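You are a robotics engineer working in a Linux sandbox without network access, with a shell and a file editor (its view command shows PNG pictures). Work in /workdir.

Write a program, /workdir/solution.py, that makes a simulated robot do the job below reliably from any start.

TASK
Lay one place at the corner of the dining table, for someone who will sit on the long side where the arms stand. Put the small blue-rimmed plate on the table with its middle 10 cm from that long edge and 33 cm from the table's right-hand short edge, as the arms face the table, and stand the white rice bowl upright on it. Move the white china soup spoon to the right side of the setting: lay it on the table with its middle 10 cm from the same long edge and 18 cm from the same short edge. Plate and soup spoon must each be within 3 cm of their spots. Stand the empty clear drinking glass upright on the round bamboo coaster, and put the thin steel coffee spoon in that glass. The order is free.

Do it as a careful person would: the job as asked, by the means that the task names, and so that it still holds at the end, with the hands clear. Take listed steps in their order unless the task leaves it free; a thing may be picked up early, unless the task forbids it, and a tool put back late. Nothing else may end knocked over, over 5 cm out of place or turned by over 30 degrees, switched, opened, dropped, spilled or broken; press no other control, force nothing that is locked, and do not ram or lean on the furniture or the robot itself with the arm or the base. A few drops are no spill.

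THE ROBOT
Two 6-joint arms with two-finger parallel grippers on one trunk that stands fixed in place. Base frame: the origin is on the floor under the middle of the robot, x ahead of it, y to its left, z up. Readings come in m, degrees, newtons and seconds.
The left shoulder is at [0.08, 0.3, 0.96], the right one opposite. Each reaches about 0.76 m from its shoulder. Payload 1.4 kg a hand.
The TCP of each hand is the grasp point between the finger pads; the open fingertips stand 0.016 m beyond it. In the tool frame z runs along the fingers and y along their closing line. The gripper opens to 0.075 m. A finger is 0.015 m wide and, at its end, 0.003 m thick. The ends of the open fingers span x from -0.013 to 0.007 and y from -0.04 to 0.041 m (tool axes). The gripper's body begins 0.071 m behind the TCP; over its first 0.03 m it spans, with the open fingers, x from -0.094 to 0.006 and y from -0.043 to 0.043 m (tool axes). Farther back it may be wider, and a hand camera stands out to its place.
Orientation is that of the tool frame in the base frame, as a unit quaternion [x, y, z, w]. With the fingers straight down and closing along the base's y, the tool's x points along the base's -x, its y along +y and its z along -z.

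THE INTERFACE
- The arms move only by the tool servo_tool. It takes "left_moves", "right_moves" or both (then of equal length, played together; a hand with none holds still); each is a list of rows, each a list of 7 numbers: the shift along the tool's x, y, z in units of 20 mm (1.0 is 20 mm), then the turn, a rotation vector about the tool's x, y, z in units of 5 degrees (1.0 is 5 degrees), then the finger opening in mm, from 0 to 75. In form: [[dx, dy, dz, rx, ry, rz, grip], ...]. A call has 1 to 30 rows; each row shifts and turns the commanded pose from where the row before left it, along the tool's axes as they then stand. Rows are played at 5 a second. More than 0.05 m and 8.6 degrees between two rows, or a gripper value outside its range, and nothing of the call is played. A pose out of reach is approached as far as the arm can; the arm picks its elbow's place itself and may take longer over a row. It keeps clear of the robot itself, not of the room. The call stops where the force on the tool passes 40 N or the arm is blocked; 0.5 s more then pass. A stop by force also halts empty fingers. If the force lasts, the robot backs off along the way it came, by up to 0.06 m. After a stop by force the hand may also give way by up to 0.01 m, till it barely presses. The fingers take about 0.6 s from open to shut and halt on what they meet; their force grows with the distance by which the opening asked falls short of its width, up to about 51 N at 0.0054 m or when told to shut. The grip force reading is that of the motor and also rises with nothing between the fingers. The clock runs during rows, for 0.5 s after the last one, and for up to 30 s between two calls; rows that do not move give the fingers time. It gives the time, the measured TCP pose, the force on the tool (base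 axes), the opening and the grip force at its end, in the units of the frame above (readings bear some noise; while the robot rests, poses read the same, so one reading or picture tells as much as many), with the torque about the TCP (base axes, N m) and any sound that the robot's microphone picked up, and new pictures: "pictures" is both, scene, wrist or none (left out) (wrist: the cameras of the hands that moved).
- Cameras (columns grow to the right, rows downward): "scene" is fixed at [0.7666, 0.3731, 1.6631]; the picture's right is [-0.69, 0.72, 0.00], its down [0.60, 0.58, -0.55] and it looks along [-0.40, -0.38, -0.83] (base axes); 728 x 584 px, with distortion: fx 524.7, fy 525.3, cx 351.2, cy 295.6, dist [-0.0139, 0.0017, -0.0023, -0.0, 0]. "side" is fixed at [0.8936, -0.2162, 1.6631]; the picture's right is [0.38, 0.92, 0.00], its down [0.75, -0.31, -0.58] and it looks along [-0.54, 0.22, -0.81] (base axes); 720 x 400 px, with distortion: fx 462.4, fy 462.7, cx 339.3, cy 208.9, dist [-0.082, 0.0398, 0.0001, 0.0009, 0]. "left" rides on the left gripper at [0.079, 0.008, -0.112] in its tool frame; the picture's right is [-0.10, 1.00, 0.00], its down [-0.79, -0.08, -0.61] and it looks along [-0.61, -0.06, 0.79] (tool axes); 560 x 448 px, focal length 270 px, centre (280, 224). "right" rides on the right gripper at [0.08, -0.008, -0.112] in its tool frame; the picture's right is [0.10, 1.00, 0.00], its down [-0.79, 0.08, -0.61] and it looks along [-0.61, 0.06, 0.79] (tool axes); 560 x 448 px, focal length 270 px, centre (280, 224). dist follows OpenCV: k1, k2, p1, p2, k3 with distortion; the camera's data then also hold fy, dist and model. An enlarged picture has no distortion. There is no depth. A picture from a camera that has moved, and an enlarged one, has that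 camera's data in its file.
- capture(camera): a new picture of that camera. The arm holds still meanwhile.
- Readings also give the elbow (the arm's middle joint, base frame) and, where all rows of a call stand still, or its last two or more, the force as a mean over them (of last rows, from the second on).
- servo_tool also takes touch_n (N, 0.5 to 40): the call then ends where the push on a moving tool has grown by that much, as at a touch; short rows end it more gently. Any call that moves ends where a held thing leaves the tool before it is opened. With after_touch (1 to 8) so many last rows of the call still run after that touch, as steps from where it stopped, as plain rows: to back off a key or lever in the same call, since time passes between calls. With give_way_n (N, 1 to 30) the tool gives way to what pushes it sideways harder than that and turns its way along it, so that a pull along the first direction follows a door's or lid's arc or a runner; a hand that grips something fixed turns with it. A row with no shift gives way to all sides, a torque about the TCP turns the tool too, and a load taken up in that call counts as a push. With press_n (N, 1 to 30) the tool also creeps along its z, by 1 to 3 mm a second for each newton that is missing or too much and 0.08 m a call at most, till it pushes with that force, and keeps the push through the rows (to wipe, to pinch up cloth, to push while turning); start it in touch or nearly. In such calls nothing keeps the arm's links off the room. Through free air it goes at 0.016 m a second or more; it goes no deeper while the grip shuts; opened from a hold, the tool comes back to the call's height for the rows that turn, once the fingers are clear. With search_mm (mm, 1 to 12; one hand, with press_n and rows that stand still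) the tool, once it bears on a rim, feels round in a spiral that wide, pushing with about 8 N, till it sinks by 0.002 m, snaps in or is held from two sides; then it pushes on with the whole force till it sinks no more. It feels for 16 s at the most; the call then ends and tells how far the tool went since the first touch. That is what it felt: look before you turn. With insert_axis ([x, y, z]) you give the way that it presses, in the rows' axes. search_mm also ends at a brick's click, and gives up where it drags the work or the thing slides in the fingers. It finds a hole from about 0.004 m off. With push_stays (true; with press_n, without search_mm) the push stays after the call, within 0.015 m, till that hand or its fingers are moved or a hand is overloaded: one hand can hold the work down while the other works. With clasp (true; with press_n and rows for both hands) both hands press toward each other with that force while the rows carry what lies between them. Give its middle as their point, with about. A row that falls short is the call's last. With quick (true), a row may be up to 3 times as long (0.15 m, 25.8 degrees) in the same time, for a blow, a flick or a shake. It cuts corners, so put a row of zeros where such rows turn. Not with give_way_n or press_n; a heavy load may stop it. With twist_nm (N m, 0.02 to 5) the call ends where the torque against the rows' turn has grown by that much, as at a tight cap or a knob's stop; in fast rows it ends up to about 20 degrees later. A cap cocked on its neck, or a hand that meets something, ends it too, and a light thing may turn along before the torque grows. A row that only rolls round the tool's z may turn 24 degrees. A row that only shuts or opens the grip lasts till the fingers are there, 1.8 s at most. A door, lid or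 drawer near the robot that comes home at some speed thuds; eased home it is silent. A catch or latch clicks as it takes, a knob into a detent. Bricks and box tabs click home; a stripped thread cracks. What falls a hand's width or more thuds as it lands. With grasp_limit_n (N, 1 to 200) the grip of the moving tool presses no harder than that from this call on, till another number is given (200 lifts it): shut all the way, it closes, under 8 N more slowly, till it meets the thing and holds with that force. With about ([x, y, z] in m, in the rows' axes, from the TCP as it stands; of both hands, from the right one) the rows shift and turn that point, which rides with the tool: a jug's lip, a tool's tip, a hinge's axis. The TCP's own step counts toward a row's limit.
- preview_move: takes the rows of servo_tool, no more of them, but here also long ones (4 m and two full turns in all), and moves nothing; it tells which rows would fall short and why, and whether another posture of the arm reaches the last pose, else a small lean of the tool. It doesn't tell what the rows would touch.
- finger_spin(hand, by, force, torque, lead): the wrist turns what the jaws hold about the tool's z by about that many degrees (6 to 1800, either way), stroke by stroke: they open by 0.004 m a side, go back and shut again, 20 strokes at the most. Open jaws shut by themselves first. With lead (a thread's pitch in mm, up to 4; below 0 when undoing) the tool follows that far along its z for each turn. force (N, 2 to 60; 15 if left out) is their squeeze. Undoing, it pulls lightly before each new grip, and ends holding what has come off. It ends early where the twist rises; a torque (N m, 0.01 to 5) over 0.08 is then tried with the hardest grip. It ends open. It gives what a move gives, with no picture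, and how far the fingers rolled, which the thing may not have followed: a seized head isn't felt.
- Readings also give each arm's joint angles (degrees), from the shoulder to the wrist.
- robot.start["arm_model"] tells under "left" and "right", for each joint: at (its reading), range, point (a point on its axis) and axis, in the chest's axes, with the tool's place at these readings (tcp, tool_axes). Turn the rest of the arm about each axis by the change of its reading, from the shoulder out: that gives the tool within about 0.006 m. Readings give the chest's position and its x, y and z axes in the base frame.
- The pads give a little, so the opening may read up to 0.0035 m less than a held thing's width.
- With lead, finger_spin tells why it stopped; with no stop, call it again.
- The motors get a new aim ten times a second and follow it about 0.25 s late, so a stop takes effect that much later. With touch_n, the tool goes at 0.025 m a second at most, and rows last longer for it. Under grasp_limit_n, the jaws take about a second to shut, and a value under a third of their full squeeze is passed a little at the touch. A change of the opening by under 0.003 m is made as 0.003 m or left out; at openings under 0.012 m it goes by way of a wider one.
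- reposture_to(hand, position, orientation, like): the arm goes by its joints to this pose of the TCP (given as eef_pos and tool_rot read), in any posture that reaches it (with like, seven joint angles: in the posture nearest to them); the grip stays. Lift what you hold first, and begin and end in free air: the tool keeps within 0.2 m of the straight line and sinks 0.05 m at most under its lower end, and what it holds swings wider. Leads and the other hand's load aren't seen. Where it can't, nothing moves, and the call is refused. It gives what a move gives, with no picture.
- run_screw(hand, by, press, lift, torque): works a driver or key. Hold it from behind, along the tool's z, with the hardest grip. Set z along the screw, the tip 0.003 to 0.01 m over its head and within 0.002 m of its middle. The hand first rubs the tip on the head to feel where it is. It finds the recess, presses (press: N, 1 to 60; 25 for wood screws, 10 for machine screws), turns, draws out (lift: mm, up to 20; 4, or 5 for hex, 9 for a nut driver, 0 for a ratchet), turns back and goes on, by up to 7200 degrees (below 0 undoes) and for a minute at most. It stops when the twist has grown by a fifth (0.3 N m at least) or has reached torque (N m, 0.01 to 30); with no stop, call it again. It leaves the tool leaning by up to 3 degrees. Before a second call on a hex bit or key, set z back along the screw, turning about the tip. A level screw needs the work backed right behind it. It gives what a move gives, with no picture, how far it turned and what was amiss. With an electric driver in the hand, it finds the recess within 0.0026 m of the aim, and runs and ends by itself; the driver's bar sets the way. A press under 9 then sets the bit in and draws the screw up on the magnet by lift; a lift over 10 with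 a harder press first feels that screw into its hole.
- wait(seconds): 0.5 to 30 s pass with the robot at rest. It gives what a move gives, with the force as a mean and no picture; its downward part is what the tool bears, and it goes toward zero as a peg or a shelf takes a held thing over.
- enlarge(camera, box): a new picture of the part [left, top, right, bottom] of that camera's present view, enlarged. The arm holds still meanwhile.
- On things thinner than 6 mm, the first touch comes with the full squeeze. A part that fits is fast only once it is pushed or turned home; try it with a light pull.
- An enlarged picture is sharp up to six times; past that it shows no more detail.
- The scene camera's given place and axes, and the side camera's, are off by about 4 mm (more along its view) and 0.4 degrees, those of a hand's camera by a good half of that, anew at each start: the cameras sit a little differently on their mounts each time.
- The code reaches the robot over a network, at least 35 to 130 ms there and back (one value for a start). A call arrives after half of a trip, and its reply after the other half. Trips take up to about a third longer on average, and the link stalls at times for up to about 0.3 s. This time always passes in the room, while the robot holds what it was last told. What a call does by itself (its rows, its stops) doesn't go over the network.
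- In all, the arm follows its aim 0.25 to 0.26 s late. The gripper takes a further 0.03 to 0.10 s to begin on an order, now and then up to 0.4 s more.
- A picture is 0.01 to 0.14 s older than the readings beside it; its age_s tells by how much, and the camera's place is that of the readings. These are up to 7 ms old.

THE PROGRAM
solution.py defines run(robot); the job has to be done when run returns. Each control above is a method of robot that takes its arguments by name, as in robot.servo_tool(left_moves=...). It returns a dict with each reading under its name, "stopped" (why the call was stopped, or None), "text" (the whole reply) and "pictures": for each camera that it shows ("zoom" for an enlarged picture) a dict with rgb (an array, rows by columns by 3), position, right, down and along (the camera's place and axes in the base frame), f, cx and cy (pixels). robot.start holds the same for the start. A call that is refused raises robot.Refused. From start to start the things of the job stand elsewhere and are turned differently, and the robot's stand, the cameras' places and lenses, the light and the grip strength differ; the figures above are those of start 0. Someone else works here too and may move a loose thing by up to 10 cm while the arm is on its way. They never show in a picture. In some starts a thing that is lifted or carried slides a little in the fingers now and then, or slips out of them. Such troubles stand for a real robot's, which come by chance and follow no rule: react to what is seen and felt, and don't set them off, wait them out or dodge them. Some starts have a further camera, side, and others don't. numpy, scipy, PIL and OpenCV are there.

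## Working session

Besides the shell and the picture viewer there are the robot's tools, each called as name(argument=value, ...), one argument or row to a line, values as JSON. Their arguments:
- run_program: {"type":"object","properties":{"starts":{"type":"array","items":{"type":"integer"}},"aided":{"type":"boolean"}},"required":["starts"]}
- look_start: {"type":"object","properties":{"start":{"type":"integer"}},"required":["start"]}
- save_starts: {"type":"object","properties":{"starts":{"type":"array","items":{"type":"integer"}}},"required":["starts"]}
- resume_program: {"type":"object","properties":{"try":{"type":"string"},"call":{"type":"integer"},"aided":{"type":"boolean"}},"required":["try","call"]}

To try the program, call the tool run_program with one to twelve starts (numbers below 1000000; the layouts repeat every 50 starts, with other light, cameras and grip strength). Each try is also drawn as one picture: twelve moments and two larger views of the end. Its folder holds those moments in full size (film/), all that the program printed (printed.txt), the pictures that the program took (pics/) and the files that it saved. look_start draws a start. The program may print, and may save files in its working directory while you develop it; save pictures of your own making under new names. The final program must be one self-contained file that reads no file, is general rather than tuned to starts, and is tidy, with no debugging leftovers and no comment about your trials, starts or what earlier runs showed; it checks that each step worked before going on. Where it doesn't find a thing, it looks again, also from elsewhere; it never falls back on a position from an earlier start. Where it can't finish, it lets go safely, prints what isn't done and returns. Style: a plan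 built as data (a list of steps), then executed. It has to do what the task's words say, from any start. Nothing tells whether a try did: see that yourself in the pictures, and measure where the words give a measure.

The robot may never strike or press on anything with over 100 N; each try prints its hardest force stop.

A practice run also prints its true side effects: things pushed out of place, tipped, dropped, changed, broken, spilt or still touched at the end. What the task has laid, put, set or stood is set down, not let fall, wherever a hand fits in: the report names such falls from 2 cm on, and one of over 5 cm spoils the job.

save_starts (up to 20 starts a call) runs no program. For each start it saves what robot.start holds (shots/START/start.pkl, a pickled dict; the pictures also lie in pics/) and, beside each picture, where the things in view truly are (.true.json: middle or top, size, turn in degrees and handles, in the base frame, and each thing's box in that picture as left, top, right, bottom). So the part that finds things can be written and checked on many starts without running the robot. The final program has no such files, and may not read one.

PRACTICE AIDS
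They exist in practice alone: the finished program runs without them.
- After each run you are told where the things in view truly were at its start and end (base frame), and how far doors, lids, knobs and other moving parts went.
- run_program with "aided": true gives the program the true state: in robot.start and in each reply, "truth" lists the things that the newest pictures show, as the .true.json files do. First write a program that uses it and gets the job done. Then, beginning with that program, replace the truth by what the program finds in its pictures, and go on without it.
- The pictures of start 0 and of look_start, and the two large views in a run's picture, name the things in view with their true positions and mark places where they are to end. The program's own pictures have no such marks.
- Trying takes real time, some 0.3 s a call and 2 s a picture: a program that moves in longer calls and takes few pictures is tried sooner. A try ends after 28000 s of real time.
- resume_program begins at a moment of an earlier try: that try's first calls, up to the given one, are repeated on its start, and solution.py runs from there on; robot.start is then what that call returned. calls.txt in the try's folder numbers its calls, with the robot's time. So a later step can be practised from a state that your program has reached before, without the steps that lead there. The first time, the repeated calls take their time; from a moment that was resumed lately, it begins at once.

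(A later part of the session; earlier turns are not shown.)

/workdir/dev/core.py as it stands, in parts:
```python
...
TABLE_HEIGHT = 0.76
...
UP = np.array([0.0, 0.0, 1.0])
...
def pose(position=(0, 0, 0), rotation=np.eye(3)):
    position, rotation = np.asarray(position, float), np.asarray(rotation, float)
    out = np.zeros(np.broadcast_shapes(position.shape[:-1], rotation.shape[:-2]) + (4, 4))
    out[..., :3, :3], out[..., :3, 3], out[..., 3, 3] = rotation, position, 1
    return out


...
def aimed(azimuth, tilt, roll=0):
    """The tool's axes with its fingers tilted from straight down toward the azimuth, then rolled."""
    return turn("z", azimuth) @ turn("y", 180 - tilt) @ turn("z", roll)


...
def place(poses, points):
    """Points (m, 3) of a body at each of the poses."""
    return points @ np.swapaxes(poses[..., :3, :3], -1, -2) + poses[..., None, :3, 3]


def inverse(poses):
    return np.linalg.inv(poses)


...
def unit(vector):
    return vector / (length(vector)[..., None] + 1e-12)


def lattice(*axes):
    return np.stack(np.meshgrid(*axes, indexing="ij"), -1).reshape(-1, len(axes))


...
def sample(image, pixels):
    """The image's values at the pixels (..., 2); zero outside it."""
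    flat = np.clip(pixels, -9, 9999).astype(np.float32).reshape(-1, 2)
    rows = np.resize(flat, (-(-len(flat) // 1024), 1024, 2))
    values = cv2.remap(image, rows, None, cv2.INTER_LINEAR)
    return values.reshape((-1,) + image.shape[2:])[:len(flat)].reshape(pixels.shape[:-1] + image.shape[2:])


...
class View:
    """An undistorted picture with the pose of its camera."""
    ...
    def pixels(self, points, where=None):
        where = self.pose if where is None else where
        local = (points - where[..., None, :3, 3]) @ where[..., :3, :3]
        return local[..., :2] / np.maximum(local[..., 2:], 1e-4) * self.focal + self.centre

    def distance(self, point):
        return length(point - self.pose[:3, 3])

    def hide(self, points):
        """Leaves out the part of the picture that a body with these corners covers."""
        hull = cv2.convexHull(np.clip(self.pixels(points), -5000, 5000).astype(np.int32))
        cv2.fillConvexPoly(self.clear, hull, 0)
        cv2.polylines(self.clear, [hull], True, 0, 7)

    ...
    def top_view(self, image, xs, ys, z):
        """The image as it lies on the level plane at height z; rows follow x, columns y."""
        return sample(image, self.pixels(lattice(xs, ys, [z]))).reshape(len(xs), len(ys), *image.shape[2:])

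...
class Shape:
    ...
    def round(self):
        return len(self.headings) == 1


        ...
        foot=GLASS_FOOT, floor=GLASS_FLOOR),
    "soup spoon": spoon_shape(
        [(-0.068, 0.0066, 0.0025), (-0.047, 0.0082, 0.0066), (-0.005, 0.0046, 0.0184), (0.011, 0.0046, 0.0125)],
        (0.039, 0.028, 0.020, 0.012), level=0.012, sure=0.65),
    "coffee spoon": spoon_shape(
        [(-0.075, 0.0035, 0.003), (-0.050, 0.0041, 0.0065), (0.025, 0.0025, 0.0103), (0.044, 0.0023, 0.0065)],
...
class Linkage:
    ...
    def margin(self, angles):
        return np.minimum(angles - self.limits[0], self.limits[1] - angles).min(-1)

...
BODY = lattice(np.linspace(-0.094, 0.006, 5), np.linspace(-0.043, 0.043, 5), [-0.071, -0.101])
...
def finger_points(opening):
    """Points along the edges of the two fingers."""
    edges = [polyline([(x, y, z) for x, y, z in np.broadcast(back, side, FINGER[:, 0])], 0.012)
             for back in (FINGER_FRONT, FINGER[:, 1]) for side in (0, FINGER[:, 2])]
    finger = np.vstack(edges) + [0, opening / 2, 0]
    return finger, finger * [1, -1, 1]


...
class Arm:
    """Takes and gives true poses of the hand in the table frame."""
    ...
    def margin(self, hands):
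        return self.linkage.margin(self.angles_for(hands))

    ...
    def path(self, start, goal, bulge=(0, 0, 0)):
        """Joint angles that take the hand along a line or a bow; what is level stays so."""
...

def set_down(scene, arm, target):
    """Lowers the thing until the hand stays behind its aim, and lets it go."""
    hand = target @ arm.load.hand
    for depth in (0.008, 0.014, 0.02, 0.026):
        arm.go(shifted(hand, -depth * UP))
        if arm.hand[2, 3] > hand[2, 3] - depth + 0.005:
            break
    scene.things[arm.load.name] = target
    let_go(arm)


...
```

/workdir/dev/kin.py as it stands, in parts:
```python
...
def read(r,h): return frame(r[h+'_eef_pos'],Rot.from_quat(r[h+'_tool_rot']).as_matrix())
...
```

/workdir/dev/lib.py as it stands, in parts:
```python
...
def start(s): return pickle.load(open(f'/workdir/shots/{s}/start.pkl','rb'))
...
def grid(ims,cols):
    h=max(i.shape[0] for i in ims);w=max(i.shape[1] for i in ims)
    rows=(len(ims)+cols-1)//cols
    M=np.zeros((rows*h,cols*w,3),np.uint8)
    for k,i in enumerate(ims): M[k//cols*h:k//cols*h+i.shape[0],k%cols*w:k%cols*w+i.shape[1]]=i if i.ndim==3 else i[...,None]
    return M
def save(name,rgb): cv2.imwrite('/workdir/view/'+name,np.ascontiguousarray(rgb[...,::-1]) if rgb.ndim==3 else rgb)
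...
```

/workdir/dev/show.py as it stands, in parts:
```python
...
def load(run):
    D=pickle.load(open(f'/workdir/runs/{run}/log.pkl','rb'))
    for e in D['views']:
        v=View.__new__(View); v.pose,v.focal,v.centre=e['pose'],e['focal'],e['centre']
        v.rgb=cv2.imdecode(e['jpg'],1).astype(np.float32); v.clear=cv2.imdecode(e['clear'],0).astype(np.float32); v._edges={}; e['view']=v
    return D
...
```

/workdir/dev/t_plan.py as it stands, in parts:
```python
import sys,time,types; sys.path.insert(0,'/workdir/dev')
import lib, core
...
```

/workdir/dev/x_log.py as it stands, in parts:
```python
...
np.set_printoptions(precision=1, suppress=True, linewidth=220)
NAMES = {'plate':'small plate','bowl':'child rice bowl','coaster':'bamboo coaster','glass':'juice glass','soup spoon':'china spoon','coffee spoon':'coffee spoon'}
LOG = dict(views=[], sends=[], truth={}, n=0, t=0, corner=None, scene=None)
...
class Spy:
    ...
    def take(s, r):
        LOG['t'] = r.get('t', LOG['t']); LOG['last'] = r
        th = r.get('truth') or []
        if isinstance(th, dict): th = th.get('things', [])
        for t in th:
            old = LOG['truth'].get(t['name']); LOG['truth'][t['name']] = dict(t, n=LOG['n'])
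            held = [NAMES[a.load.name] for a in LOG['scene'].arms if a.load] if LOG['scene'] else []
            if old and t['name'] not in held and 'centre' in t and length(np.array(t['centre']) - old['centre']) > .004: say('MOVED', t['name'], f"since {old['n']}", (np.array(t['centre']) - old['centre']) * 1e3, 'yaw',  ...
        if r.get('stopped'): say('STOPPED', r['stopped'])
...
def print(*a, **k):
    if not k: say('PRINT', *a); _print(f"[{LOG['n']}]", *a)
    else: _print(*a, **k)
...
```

```bash
cd /workdir && python - <<'E'
p='/workdir/dev/x_log.py'; s=open(p).read()
s=s.replace("""            old = LOG['truth'].get(t['name']);""","""            if t['name'] == 'tea cup': t = dict(t, name=f"tea cup {round(t['yaw'] / 40)}")
            old = LOG['truth'].get(t['name']);""")
open(p,'w').write(s)
E
cat > dev/rep.py <<'E'
"""compact report: python dev/rep.py RUN..."""
import sys,glob,re; sys.path.insert(0,'/workdir/dev')
import pickle
from core import *
np.set_printoptions(precision=0,suppress=True,linewidth=200)
N={'plate':'small plate','bowl':'child rice bowl','coaster':'bamboo coaster','glass':'juice glass','soup spoon':'china spoon','coffee spoon':'coffee spoon'}
H={'plate':.0113,'bowl':.028,'glass':.0427,'soup spoon':.009,'coffee spoon':.005}
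def f(v): return '('+' '.join(f'{x:.0f}' for x in v)+')'
def report(run):
    D=pickle.load(open(run+'/log.pkl','rb')); c=np.r_[D['corner'],.76]; out=[]
    puts=[e for e in D['views'] if e['tag'].startswith('zoom') and '<put' in e['tag']]
    for e in {e['n']:e for e in puts[len(puts)>1 and puts[0]['n']!=puts[1]['n'] and puts[1]['n']-puts[0]['n']==1::1]}.values():
        if any(o['n']==e['n']+1 for o in puts): continue
        for side,(T,ld,w) in e['hands'].items():
            if not ld: continue
            t=e['truth'][N[ld[0]]]; pred=place(T@inverse(ld[1]),H[ld[0]]*UP[None])[0]; d=np.array(t['centre'])-c-pred
            fw=unit(np.r_[(pred-T[:3,3])[:2] if ld[0]!='coffee spoon' else T[:2,2],0]); B=np.array([fw,np.cross(UP,fw),UP])
            sd=[s for s in D['sends'] if s['n']>e['n'] and s['n']<e['n']+12 and 'set_down' in s['who'].split('<')[:2]]
            nxt=[o for o in D['views'] if o['n']>e['n']+3 and 'survey' in o['tag']]
            end=np.array(nxt[0]['truth'][N[ld[0]]]['centre'])-c-pred if nxt else np.zeros(3)
            tilt=np.degrees(np.arccos((T@inverse(ld[1]))[2,2]))
            out.append(f"{ld[0][:6]} {side[0]} w{w*1e3:.1f} in{f(B@d*1e3)} t{t['tilt']}/{tilt:.0f} n{len(sd)} end{f((B@end*1e3)[:2])}")
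    print(run.split('/')[-1],' | '.join(out))
    for l in open(run+'/log.txt'):
        if re.search('PRINT|STOPPED|MOVED (?!tea)| NO |None',l) and 'notice' not in l and 'laid' not in l: print('     ',re.sub(' +',' ',l.strip())[:170])
for a in sys.argv[1:]:
    for run in sorted(glob.glob(f'/workdir/runs/{a}*'),key=lambda r:int(r.split('start')[-1])): report(run)
E
python dev/rep.py 008; grep -h leaning runs/008_*/log.txt | sed 's/  */ /g' | cut -c1-120
```

```text
008_start0 
      [ 93 139.0] MOVED small plate since 92 [27. 59. 0.] yaw 179.0 179.0 tilt 0
      [ 96 139.0] confirm _confirm<take<run plate NO [207.4 584.3 0. ] 0 [[0.05, 1.0], [0.05, 1.0], [0.05, 1.0]] true@96 [232. 638. 11.] yaw 179.0 tilt 0 foot 0
      [ 96 139.0] PRINT the plate is no longer in its place
      [100 145.1] confirm _confirm<survey<run plate NO [199.2 586.5 0. ] 0 [[0.09, 1.0], [0.07, 1.0]] true@100 [232. 638. 11.] yaw 179.0 tilt 0 foot 0
      [121 172.4] MOVED garlic clove since 121 [ 0. 18. 0.] yaw 0.0 0.0 tilt 0
      [122 173.6] MOVED garlic clove since 121 [ 0. -18. 0.] yaw 0.0 0.0 tilt 0
      [122 173.6] MOVED garlic clove since 122 [ 0. 18. 0.] yaw 0.0 0.0 tilt 0
      [123 176.2] MOVED garlic clove since 122 [ 0. -18. 0.] yaw 0.0 0.0 tilt 0
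008_start1 
      [ 98 149.5] MOVED garlic clove since 98 [ 0. 18. 0.] yaw 0.0 0.0 tilt 0
      [ 99 151.3] MOVED garlic clove since 98 [ 0. -18. 0.] yaw 0.0 0.0 tilt 0
      [ 99 151.3] MOVED garlic clove since 99 [ 0. 18. 0.] yaw 0.0 0.0 tilt 0
      [100 152.5] MOVED garlic clove since 99 [ 0. -18. 0.] yaw 0.0 0.0 tilt 0
      [100 152.5] MOVED garlic clove since 100 [ 0. 18. 0.] yaw 0.0 0.0 tilt 0
      [101 154.9] MOVED garlic clove since 100 [ 0. -18. 0.] yaw 0.0 0.0 tilt 0
      [101 154.9] MOVED garlic clove since 101 [ 0. 18. 0.] yaw 0.0 0.0 tilt 0
      [130 192.7] find plate None true@130 [102. 323. 11.] yaw 57.0 tilt 0 foot 0
      [138 205.8] confirm _confirm<survey<run bowl NO [111.6 325.4 6. ] 36 [[0.31, 1.0], [0.45, 1.0]] true@138 [118. 326. 36.] yaw -3.0 tilt 0 foot 8
008_start2 
      [ 31 47.6] find coffee spoon None true@31 [106. 314. 5.] yaw 149.0 tilt 0 foot 0
      [ 96 143.8] MOVED garlic clove since 96 [ 0. 18. 0.] yaw 0.0 0.0 tilt 0
      [ 97 144.9] MOVED garlic clove since 96 [ 0. -18. 0.] yaw 0.0 0.0 tilt 0
      [ 97 144.9] MOVED garlic clove since 97 [ 0. 18. 0.] yaw 0.0 0.0 tilt 0
      [ 98 147.3] MOVED garlic clove since 97 [ 0. -18. 0.] yaw 0.0 0.0 tilt 0
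      [ 98 147.3] MOVED garlic clove since 98 [ 0. 18. 0.] yaw 0.0 0.0 tilt 0
      [112 167.3] confirm _confirm<survey<run coaster NO [234.9 355.7 0. ] 0 [[0.39, 1.0], [0.4, 1.0]] true@112 [240. 360. 3.] yaw 0.0 tilt 0 foot 0
      [141 204.1] find plate None true@141 [104. 327. 11.] yaw 152.0 tilt 0 foot 0
      [149 218.2] confirm _confirm<survey<run plate NO [104. 327.2 0. ] -30 [[0.3, 1.0], [0.37, 1.0]] true@149 [104. 327. 11.] yaw 152.0 tilt 0 foot 0
      [149 218.2] confirm _confirm<survey<run coaster NO [234.9 355.7 0. ] 0 [[0.37, 1.0], [0.4, 1.0]] true@149 [240. 360. 3.] yaw 0.0 tilt 0 foot 0
[ 66 99.0] leaning 0.18 heading -98 tilt 64 true@66 [252. 373. 75.] yaw -148.0 tilt 69 foot 6
[ 92 134.9] leaning 0.18 heading -98 tilt 64 true@92 [252. 373. 75.] yaw -148.0 tilt 69 foot 6
[102 145.1] leaning 0.17 heading -98 tilt 64 true@102 [252. 373. 75.] yaw -148.0 tilt 69 foot 6
[138 195.3] leaning 0.18 heading -136 tilt 60 true@138 [252. 373. 75.] yaw -148.0 tilt 69 foot 6
[166 233.2] leaning 0.17 heading -98 tilt 64 true@166 [252. 373. 75.] yaw -148.0 tilt 69 foot 6
[ 67 105.5] leaning 0.21 heading -144 tilt 54 true@67 [249. 371. 74.] yaw -148.0 tilt 54 foot 9
[ 92 140.1] leaning 0.22 heading -144 tilt 54 true@92 [249. 371. 74.] yaw -148.0 tilt 54 foot 9
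[115 173.8] leaning 0.21 heading -148 tilt 55 true@115 [249. 371. 74.] yaw -148.0 tilt 54 foot 9
[140 205.8] leaning 0.24 heading 106 tilt 64 true@140 [249. 371. 74.] yaw -148.0 tilt 54 foot 9
[178 257.6] leaning 0.24 heading -146 tilt 54 true@178 [249. 371. 74.] yaw -148.0 tilt 54 foot 9
[ 65 99.6] leaning 0.48 heading -152 tilt 54 true@65 [259. 364. 75.] yaw -162.0 tilt 68 foot 6
[ 89 132.2] leaning 0.47 heading -152 tilt 54 true@89 [259. 364. 75.] yaw -162.0 tilt 68 foot 6
[114 167.3] leaning 0.42 heading -162 tilt 54 true@114 [259. 364. 75.] yaw -162.0 tilt 68 foot 6
[151 218.2] leaning 0.41 heading -150 tilt 54 true@151 [259. 364. 75.] yaw -162.0 tilt 68 foot 6
```

```bash
cd /workdir && sed -i "s/MOVED (?!tea)/MOVED (?!tea|garlic)/; s/ and '<put' in e\['tag'\]\]/ and 'put' in e['tag']]/" dev/rep.py && python - <<'E'
import pickle
D=pickle.load(open('/workdir/runs/008_start0/log.pkl','rb')); print([(e['n'],e['tag']) for e in D['views']][8:26])
E
for s in 0 1 2; do grep -v "MOVED\|confirm" runs/008_start$s/log.txt | sed 's/  */ /g' | awk '/PLAN coffee/{p=1} /PLAN soup/{p=0} p' | grep "set_down\|settle<put\|grip 0.026" | cut -c1-130; echo; done
```

```text
[(19, 'look take<run<run'), (21, 'zoom take<run<run'), (21, 'zoom take<run<run'), (29, 'look put<run<run'), (31, 'zoom put<run<run'), (31, 'zoom put<run<run'), (41, 'zoom survey<run<run'), (41, 'zoom survey<run<run'), (43, 'look take<run<run'), (45, 'zoom take<run<run'), (45, 'zoom take<run<run'), (54, 'look put<run<run'), (56, 'zoom put<run<run'), (56, 'zoom put<run<run'), (64, 'zoom survey<run<run'), (64, 'zoom survey<run<run'), (66, 'zoom spoon_in_glass<survey<run'), (66, 'zoom spoon_in_glass<survey<run')]
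[ 46 67.3] r grip 0.026 w 26.3 N 0.1 at [110.7 224.1 61.3]
[ 57 86.0] r go<settle<put at [241.6 361.9 220. ] miss [ 0.5 0.3 -1.6] [-0.2 -0.1 -0.1] w 5.9 F [4.8, 0.8, -1.0]
[ 58 90.0] r go<set_down<put at [241.3 364.7 123.4] miss [0.3 3. 6.8] [ 0.2 -0.8 0.2] w 5.9 F [-4.9, -3.5, 3.2]
[ 60 92.5] r grip 0.026 w 25.8 N 0.0 at [241.7 364.4 123.7]
[ 61 94.8] r go<let_go<set_down at [204.6 341.6 129. ] miss [ 1.1 -0.7 -3.5] [-0.2 0.5 -0. ] w 25.8 F [3.1, 1.9, -3.1]

[ 47 74.1] r grip 0.026 w 26.9 N 0.0 at [131.9 315.4 63.7]
[ 58 92.7] r go<settle<put at [237.4 359. 223.5] miss [-1.2 1. 1.1] [ 0.3 -0. 0.1] w 5.8 F [-2.4, -1.7, 1.4]
[ 59 96.5] r go<set_down<put at [238.4 358.6 123.6] miss [-0.2 0.6 6.2] [ 0.2 -0.6 -0.2] w 5.8 F [-2.8, -1.5, 3.2]
[ 61 98.9] r grip 0.026 w 25.8 N 0.1 at [238.9 358.2 123.8]
[ 62 101.3] r go<let_go<set_down at [200.1 335.6 128.5] miss [-0.6 -0.6 -4.2] [-0.4 0.5 -0.1] w 25.8 F [4.9, 3.7, -4.1]

[ 45 69.3] r grip 0.026 w 26.4 N 0.1 at [134.2 299.8 61.1]
[ 56 87.0] r go<settle<put at [243. 359.5 222.5] miss [ 1.8 -0. 0.9] [-0.1 -0.3 -0. ] w 5.9 F [-3.4, 0.4, 2.7]
[ 57 90.6] r go<set_down<put at [242.1 362.4 123.2] miss [0.8 2.9 6.6] [ 0.7 -1. 0. ] w 5.9 F [-2.7, -2.3, 2.7]
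[ 59 92.9] r grip 0.026 w 25.7 N 0.1 at [242. 362.4 123.8]
[ 60 95.2] r go<let_go<set_down at [202.7 340.4 128.8] miss [-1. 0.1 -3.4] [-0.3 0.6 0. ] w 25.7 F [4.4, 3.1, -3.2]
```

```bash
cd /workdir && cat > /tmp/t.py <<'E'
import sys; sys.path.insert(0,'/workdir/dev')
import lib,show
from core import *
ims=[]
for s in (0,1,2):
    D=show.load(f'008_start{s}')
    E=[e for e in D['views'] if 'spoon_in' in e['tag']]
    for e in E[:2]+E[-2:]:
        v=e['view']; print(v.rgb.shape, v.focal[0]/v.distance(np.array([.24,.36,.1]))/1000); ims.append(cv2.resize(v.rgb,None,fx=380/v.rgb.shape[1],fy=380/v.rgb.shape[1],interpolation=cv2.INTER_AREA).astype(np.uint8))
lib.save('g.png',lib.grid(ims,4))
E
python /tmp/t.py | head -2
```

```text
(581, 728, 3) 2.3996863569618734
(399, 720, 3) 1.7236236037293569
```

View /workdir/view/g.png

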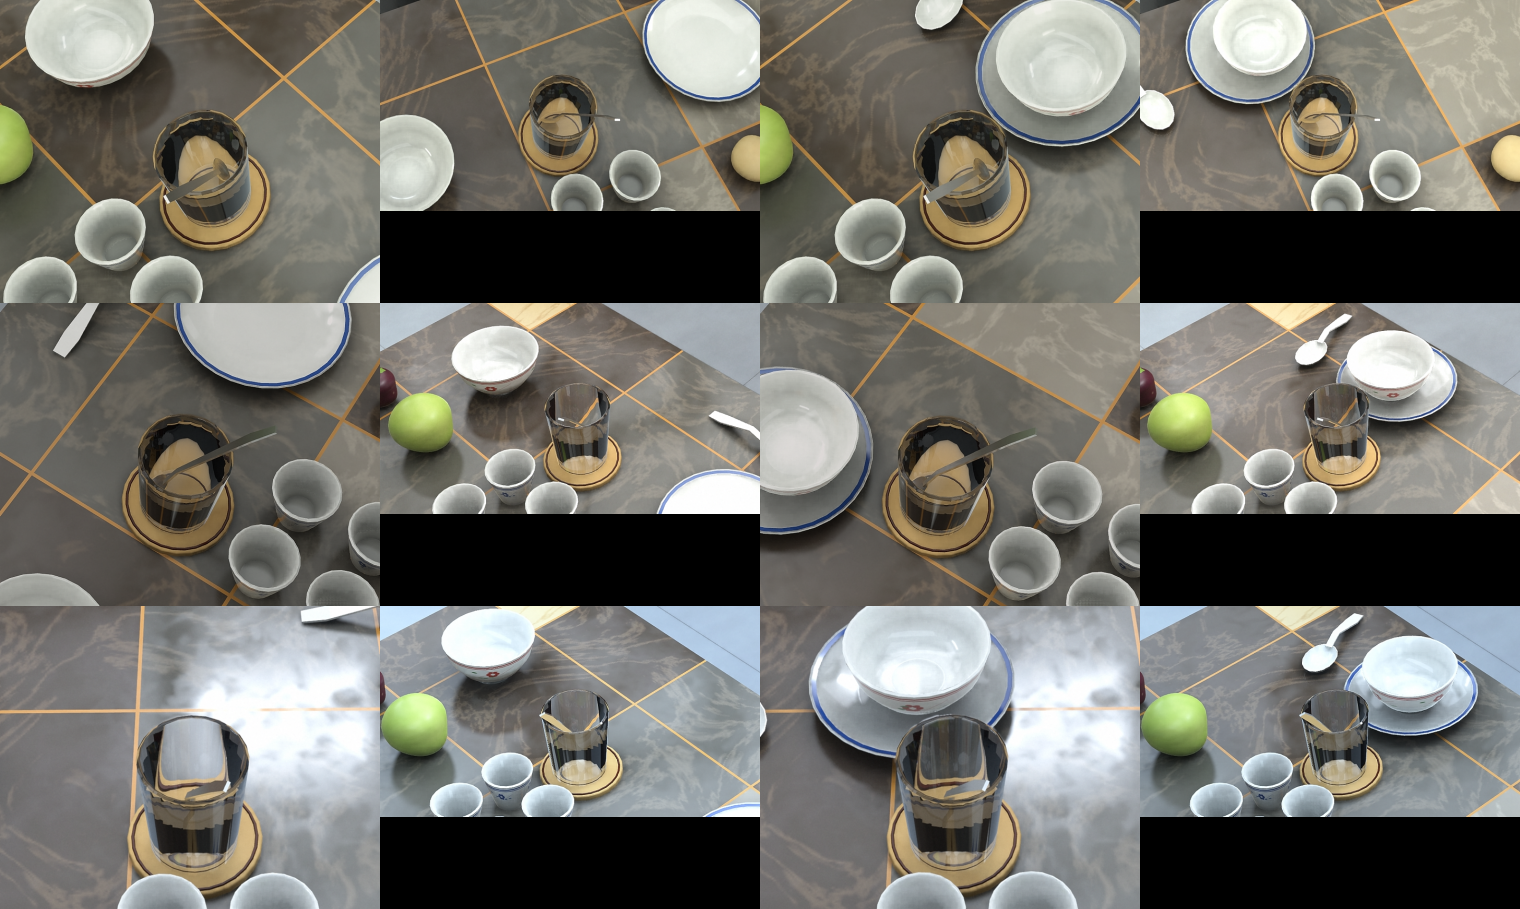

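```bash
cd /workdir && cat > /tmp/t.py <<'E'
import sys; sys.path.insert(0,'/workdir/dev')
import lib,show
from core import *
ims=[]
for s in (0,1,2):
    D=show.load(f'008_start{s}')
    E=[e for e in D['views'] if 'look' in e['tag'][:4] and e['n']>66 and 'look_from' in e['tag']][:4]
    for e in E:
        v=e['view']; c=v.pixels(np.array([[.24,.36,.08]]))[0]; print(e['n'],c.round(), end=' ')
        ims.append(cv2.resize(cv2.getRectSubPix(v.rgb.astype(np.uint8),(190,150),tuple(c.tolist())),None,fx=2,fy=2,interpolation=cv2.INTER_CUBIC))
lib.save('g.png',lib.grid(ims,4))
E
python /tmp/t.py
```

```text
104 [170. 285.] 106 [350. 240.] 109 [446. 272.] 111 [243. 263.] 142 [161. 282.] 144 [344. 238.] 147 [437. 274.] 149 [240. 263.] 116 [141. 280.] 118 [334. 245.] 121 [411. 283.] 123 [229. 259.] 
```

View /workdir/view/g.png

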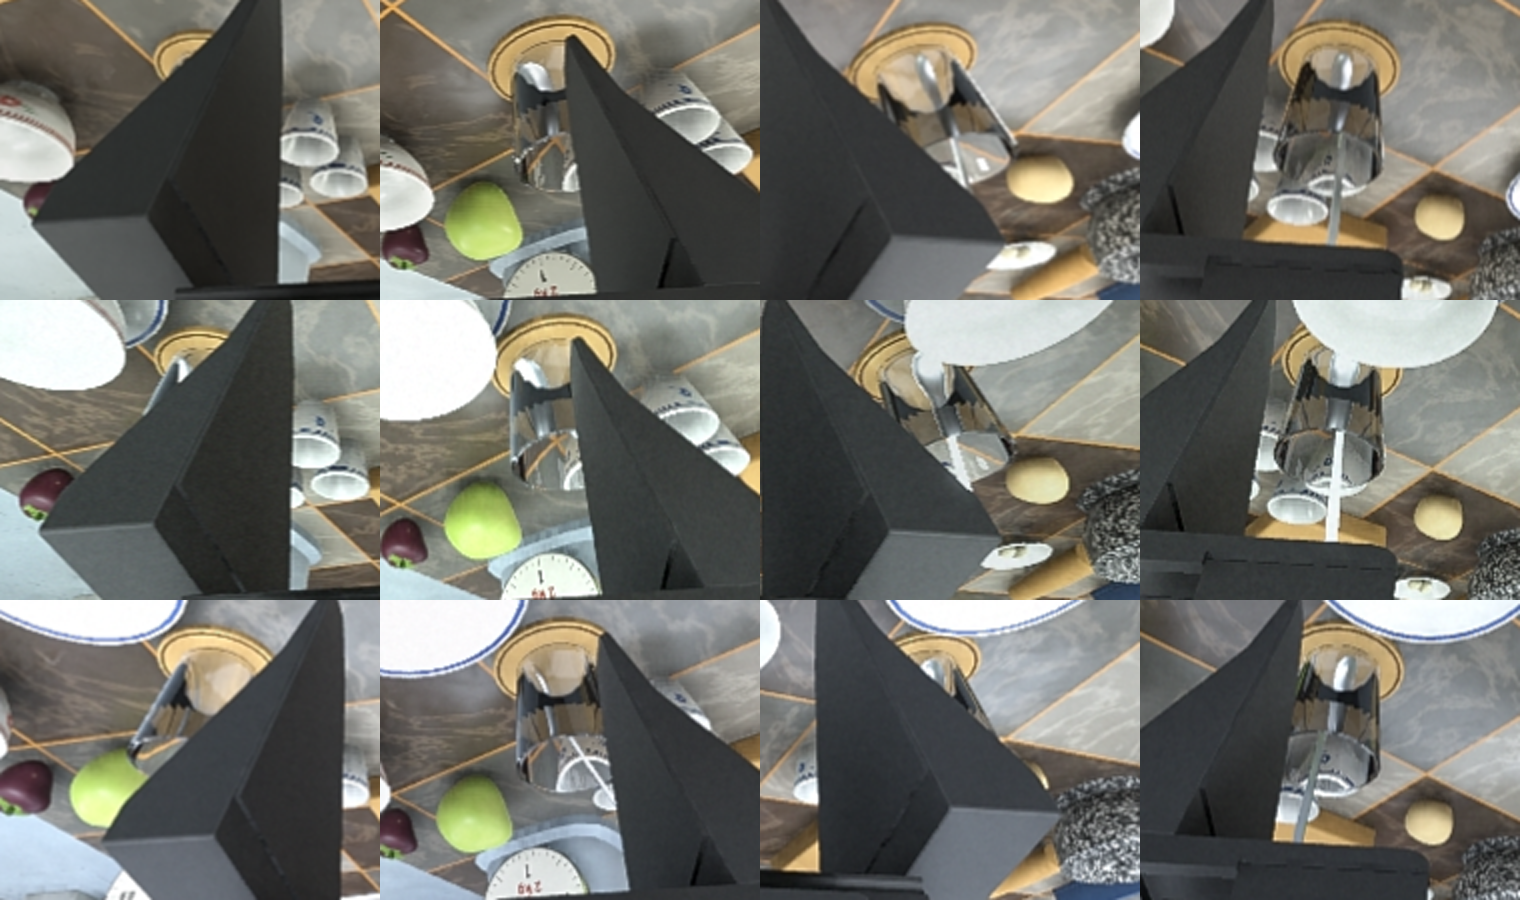

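```bash
cd /workdir && cat > dev/t_look.py <<'E'
import sys,types; sys.path.insert(0,'/workdir/dev')
import lib,core
from core import *
core.fit_mount=lambda v:v.pose
d=lib.start(0)
ARMS={(x,y,h):Arm(types.SimpleNamespace(start=d),h,pose([-x,-y,-TABLE_HEIGHT])) for x in(.31,.36,.41) for y in(-.38,-.33,-.28) for h in('left','right')}
def test(side,x,y,az,tilt,z=.19):
    T=pose([x,y,z],aimed(az,tilt)); m=min(np.degrees(a.margin(T)) for k,a in ARMS.items() if k[2]==side)
    a=ARMS[.36,-.33,side]; v=View(d['pictures'][side],T@a.mount)
    for part in (*finger_points(.075),BODY): v.hide(place(T,part))
    xs,ys=np.arange(0,.33,.03),np.arange(0,.78,.03)
    cov=v.top_view(v.clear,xs,ys,0.01)*(v.distance(lattice(xs,ys,[0])).reshape(len(xs),-1)<.5)
    g=sample(v.clear,v.pixels(np.array([.24,.36,0])+lattice([-.05,0,.05],[-.05,0,.05],[.06,.1,.135]))).mean()
    return m,cov>.5,g
if __name__=='__main__':
  for S in ([('right',.03,.1,10,20),('right',.06,.24,35,50),('left',.03,.6,-10,20),('left',.06,.48,-35,50)],
            [('right',.0,.26,30,25),('right',.1,.06,10,35),('left',.0,.46,-30,25),('left',.1,.68,0,35)]):
    tot=0
    for l in S:
        m,c,g=test(*l); tot=tot+c*1; print(l,f'margin {m:.0f} glass {g:.2f}')
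    print('\n'.join(''.join(map(str,r[::-1])) for r in tot[::-1]))
E
python dev/t_look.py
```

```text
('right', 0.03, 0.1, 10, 20) margin 36 glass 0.37
('right', 0.06, 0.24, 35, 50) margin 39 glass 1.00
('left', 0.03, 0.6, -10, 20) margin 37 glass 0.22
('left', 0.06, 0.48, -35, 50) margin 37 glass 1.00
001002222111122211111222100
111001222223222222222221100
111101122233222222322211101
111101112333223322332111101
111111111332234432231111111
111111112233344443322111111
111111112223444443222111111
111111122222444443222211111
111111122223344433222211111
111111222223334333322221111
000111222222232332222221111
000000222222212222222220000
('right', 0.0, 0.26, 30, 25) margin 39 glass 0.89
('right', 0.1, 0.06, 10, 35) margin 55 glass 1.00
('left', 0.0, 0.46, -30, 25) margin 42 glass 0.81
('left', 0.1, 0.68, 0, 35) margin 54 glass 0.67
111111111111000001111111111
111122222222110112222222211
111122222222132312222222211
111122222223334333222222211
111122222233344333322222211
111122222233443333322222211
111112222223333333322222111
000112223332222333333222100
000000122222222233333310000
000000012222222222222100000
000000111222222222221110000
000000111122222222211110000
```

```bash
cd /workdir && python - <<'E'
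p='/workdir/dev/rep.py'; s=open(p).read()
a=s.index("    for e in {e['n']:e"); b=s.index("        for side,(T,ld,w)")
s=s[:a]+"    for e in {e['n']:e for e in puts}.values():\n"+s[b:]
s=s.replace("print(run.split('/')[-1],' | '.join(out))","print(run.split('/')[-1],'\\n   '+'\\n   '.join(out))")
open(p,'w').write(s)
E
python dev/rep.py 008 | grep -v "^      "; for s in 0 2; do grep -v "MOVED\|confirm" runs/008_start$s/log.txt | sed 's/  */ /g' | awk '/PLAN plate/{p=1} p' | grep "set_down<\|go<take\|grip 0 \|settle<put" | cut -c1-130; echo; done
```

```text
008_start0 
   glass r w67.8 in(-4 -2 -0) t0/1 n1 end(0 1)
   coffee r w5.9 in(1 -0 -0) t77/78 n1 end(11 5)
   soup s r w10.9 in(-1 0 -2) t0/1 n1 end(1 1)
   plate l w4.2 in(-1 2 -2) t4/1 n1 end(2 4)
   bowl r w6.7 in(-1 5 -7) t5/1 n1 end(11 2)
008_start1 
   glass r w67.7 in(-6 -1 -1) t3/0 n1 end(-1 1)
   coffee r w5.8 in(0 1 1) t78/78 n1 end(12 7)
   soup s r w11.2 in(1 1 1) t0/0 n1 end(4 1)
   plate l w3.7 in(1 -4 -4) t2/1 n1 end(7 -2)
   bowl r w2.4 in(-2 -8 -9) t6/0 n1 end(14 -6)
   bowl l w2.4 in(-3 9 -9) t5/0 n1 end(10 10)
008_start2 
   glass l w65.7 in(1 1 -1) t0/0 n1 end(3 4)
   coffee r w5.9 in(1 1 -0) t77/78 n1 end(13 -6)
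   soup s r w11.2 in(1 1 1) t0/0 n1 end(-0 1)
   plate l w4.0 in(-2 2 -1) t5/0 n1 end(2 -1)
   bowl r w6.9 in(-2 6 -3) t6/0 n1 end(7 4)
[120 170.7] l go<take<run at [134.9 637.3 33.5] miss [1.6 0.4 0.5] [ 0. -0. 0.1] w 15.4 F [-2.5, -0.9, 1.9]
[121 172.4] l go<take<run at [159.7 636.4 18.8] miss [ 0.4 -0.4 0.8] [ 0.2 -0.1 -0.2] w 15.4 F [-1.6, -0.3, 2.6]
[122 173.6] l grip 0 w 4.2 N 51.4 at [160.8 636.6 20.8]
[123 176.2] l go<take<run at [160.1 636.8 45.1] miss [ 0.8 -0.1 2.1] [-0.2 -0.7 -0.2] w 4.2 F [2.1, -0.7, -5.1]
[128 182.3] l go<settle<put at [ 40. 374. 42.] miss [-0.6 0.8 -1. ] [ 0.1 -0.1 0.5] w 4.2 F [1.9, 0.4, 0.1]
[129 184.3] l go<set_down<put at [ 44.5 371.8 18.9] miss [ 3.9 -1.4 8.9] [-1.4 -1.8 0.3] w 4.2 F [-3.4, 0.5, 4.2]
[144 204.3] r go<take<run at [167.1 155.3 72.3] miss [ 0.1 -0.7 -2.7] [-0.3 0.2 -0.3] w 24.1 F [-4.3, -1.5, -0.3]
[147 208.7] r go<take<run at [176.3 158.8 49.8] miss [ 2.2 -0.5 3.8] [-0. -0.5 0.2] w 24.1 F [-5.0, -0.9, 0.5]
[148 209.9] r grip 0 w 6.7 N 51.0 at [180.2 159.5 52.3]
[149 212.1] r go<take<run at [177.4 159.1 72.1] miss [ 3.3 -0.2 1.1] [-0. -0.6 0.1] w 6.7 F [1.5, 0.1, -3.3]
[156 219.3] r go<settle<put at [ 62.7 298.7 76.6] miss [-0.8 0.2 -0.4] [-0.2 0. 0.2] w 6.7 F [-0.8, -1.1, -0.1]
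[157 221.3] r go<set_down<put at [ 74.5 306.3 57.7] miss [11. 7.8 13.7] [ 2.1 -2.5 -0.3] w 6.7 F [-2.4, 0.1, 4.6]

[ 95 142.0] l go<take<run at [107.9 599.8 31.2] miss [ 0.9 -0.1 -1.8] [ 0.1 -0.2 -0. ] w 14.5 F [-1.5, 1.0, 2.3]
[ 96 143.8] l go<take<run at [133.1 600.1 17.2] miss [ 0.1 0.2 -0.8] [ 0.1 -0.2 -0. ] w 14.5 F [-1.8, 1.1, 3.3]
[ 97 144.9] l grip 0 w 4.0 N 53.3 at [135.9 600.5 19.7]
[ 98 147.3] l go<take<run at [134.4 599.2 44.8] miss [ 1.4 -0.7 1.8] [ 0.1 -0.6 -0.1] w 3.6 F [1.2, 0.9, -5.3]
[103 153.2] l go<settle<put at [ 33.7 368. 40.1] miss [-2.6 1.3 -2.9] [ 0.6 0.1 -0.3] w 4.0 F [1.2, -0.1, -5.2]
[104 154.6] l go<settle<put at [ 38.1 365.9 44.4] miss [ 1.7 -0.9 1.4] [-0.5 -0.1 -0.1] w 4.0 F [-0.6, 0.0, -3.6]
[105 156.8] l go<set_down<put at [ 40.8 363.4 19.2] miss [ 4.4 -3.4 9.2] [-1.3 -1.7 -0. ] w 4.0 F [-1.2, 1.6, 2.3]
[132 193.5] r go<take<run at [146.5 143.3 74.9] miss [-0.9 -1.5 -0.1] [ 0.1 -0. -0. ] w 24.1 F [0.1, 0.8, 1.5]
[133 195.3] r go<take<run at [155.1 143.5 45.9] miss [ 0. -2.1 -0.2] [-0. 0.2 -0.2] w 24.1 F [-4.4, -0.3, 1.1]
[134 196.4] r grip 0 w 6.9 N 52.6 at [160. 144. 49.7]
[135 198.6] r go<take<run at [153. 145.3 68. ] miss [-2.1 -0.3 -3. ] [-0. 0.2 -0.1] w 6.9 F [-2.4, -1.3, -3.2]
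[142 206.6] r go<set_down<put at [ 67.4 306.7 56. ] miss [ 7.2 4.7 12. ] [ 1.4 -2. -0.3] w 6.9 F [-2.4, -2.7, 4.5]
```

```bash
cd /workdir && cat > /tmp/t.py <<'E'
import sys,glob,pickle; sys.path.insert(0,'/workdir/dev')
from core import *
np.set_printoptions(precision=1,suppress=True,linewidth=200)
N={'plate':'small plate','bowl':'child rice bowl','glass':'juice glass'}
H={'plate':.0113,'bowl':.028,'glass':.0427}
for name in N:
  for run in sorted(glob.glob('/workdir/runs/'+sys.argv[1]+'*')):
    D=pickle.load(open(run+'/log.pkl','rb')); c=np.r_[D['corner'],.76]
    for e in {e['n']:e for e in D['views'] if e['tag'].startswith('zoom put')}.values():
        for side,(T,ld,w) in e['hands'].items():
            if not ld or ld[0]!=name: continue
            t=e['truth'][N[name]]; pred=place(inverse(ld[1]),H[name]*UP[None])[0]; tr=place(inverse(T),(np.array(t['centre'])-c)[None])[0]
            print(name,run[-7:],side,'pred',pred*1e3,'true-pred',(tr-pred)*1e3,'tilt',t['tilt'],'up',T[2,:3].round(2),f'w {w*1e3:.1f}')
E
python /tmp/t.py 008; python dev/show.py 008_start0 "151,152,153,154,155,126,127" 3 500
```

```text
plate _start0 left pred [ -0.  -30.9  67. ] true-pred [-1.8  1.9  0.3] tilt 4 up [ 0.  -0.9 -0.5] w 4.2
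plate _start1 left pred [-0.  30.9 67. ] true-pred [-3.5 -2.8  2.7] tilt 2 up [-0.   0.9 -0.5] w 3.7
plate _start2 left pred [ -0.  -30.9  67. ] true-pred [-1.6  2.2 -1. ] tilt 5 up [ 0.  -0.9 -0.5] w 4.0
bowl _start0 right pred [ -0.  -44.6  30.6] true-pred [-5.4  2.9  6. ] tilt 5 up [ 0.  -0.3 -1. ] w 6.7
bowl _start1 right pred [-0.  44.6 30.6] true-pred [-8.  -4.3  8.2] tilt 6 up [-0.   0.3 -1. ] w 2.4
bowl _start1 left pred [ -0.  -44.6  30.6] true-pred [-8.6  4.9  8.4] tilt 5 up [ 0.  -0.3 -1. ] w 2.4
bowl _start2 right pred [ -0.  -44.6  30.6] true-pred [-5.6  3.1  2.3] tilt 6 up [-0.  -0.3 -1. ] w 6.9
glass _start0 right pred [-5.7  0.   5.7] true-pred [ 2.6 -1.6 -2.5] tilt 0 up [-0.8  0.  -0.6] w 67.8
glass _start1 right pred [-5.7  0.   5.7] true-pred [ 4.2 -0.7 -4.3] tilt 3 up [-0.8 -0.  -0.6] w 67.7
glass _start2 left pred [-5.7  0.   5.7] true-pred [0.4 0.5 1.1] tilt 0 up [-0.8  0.  -0.6] w 65.7
```

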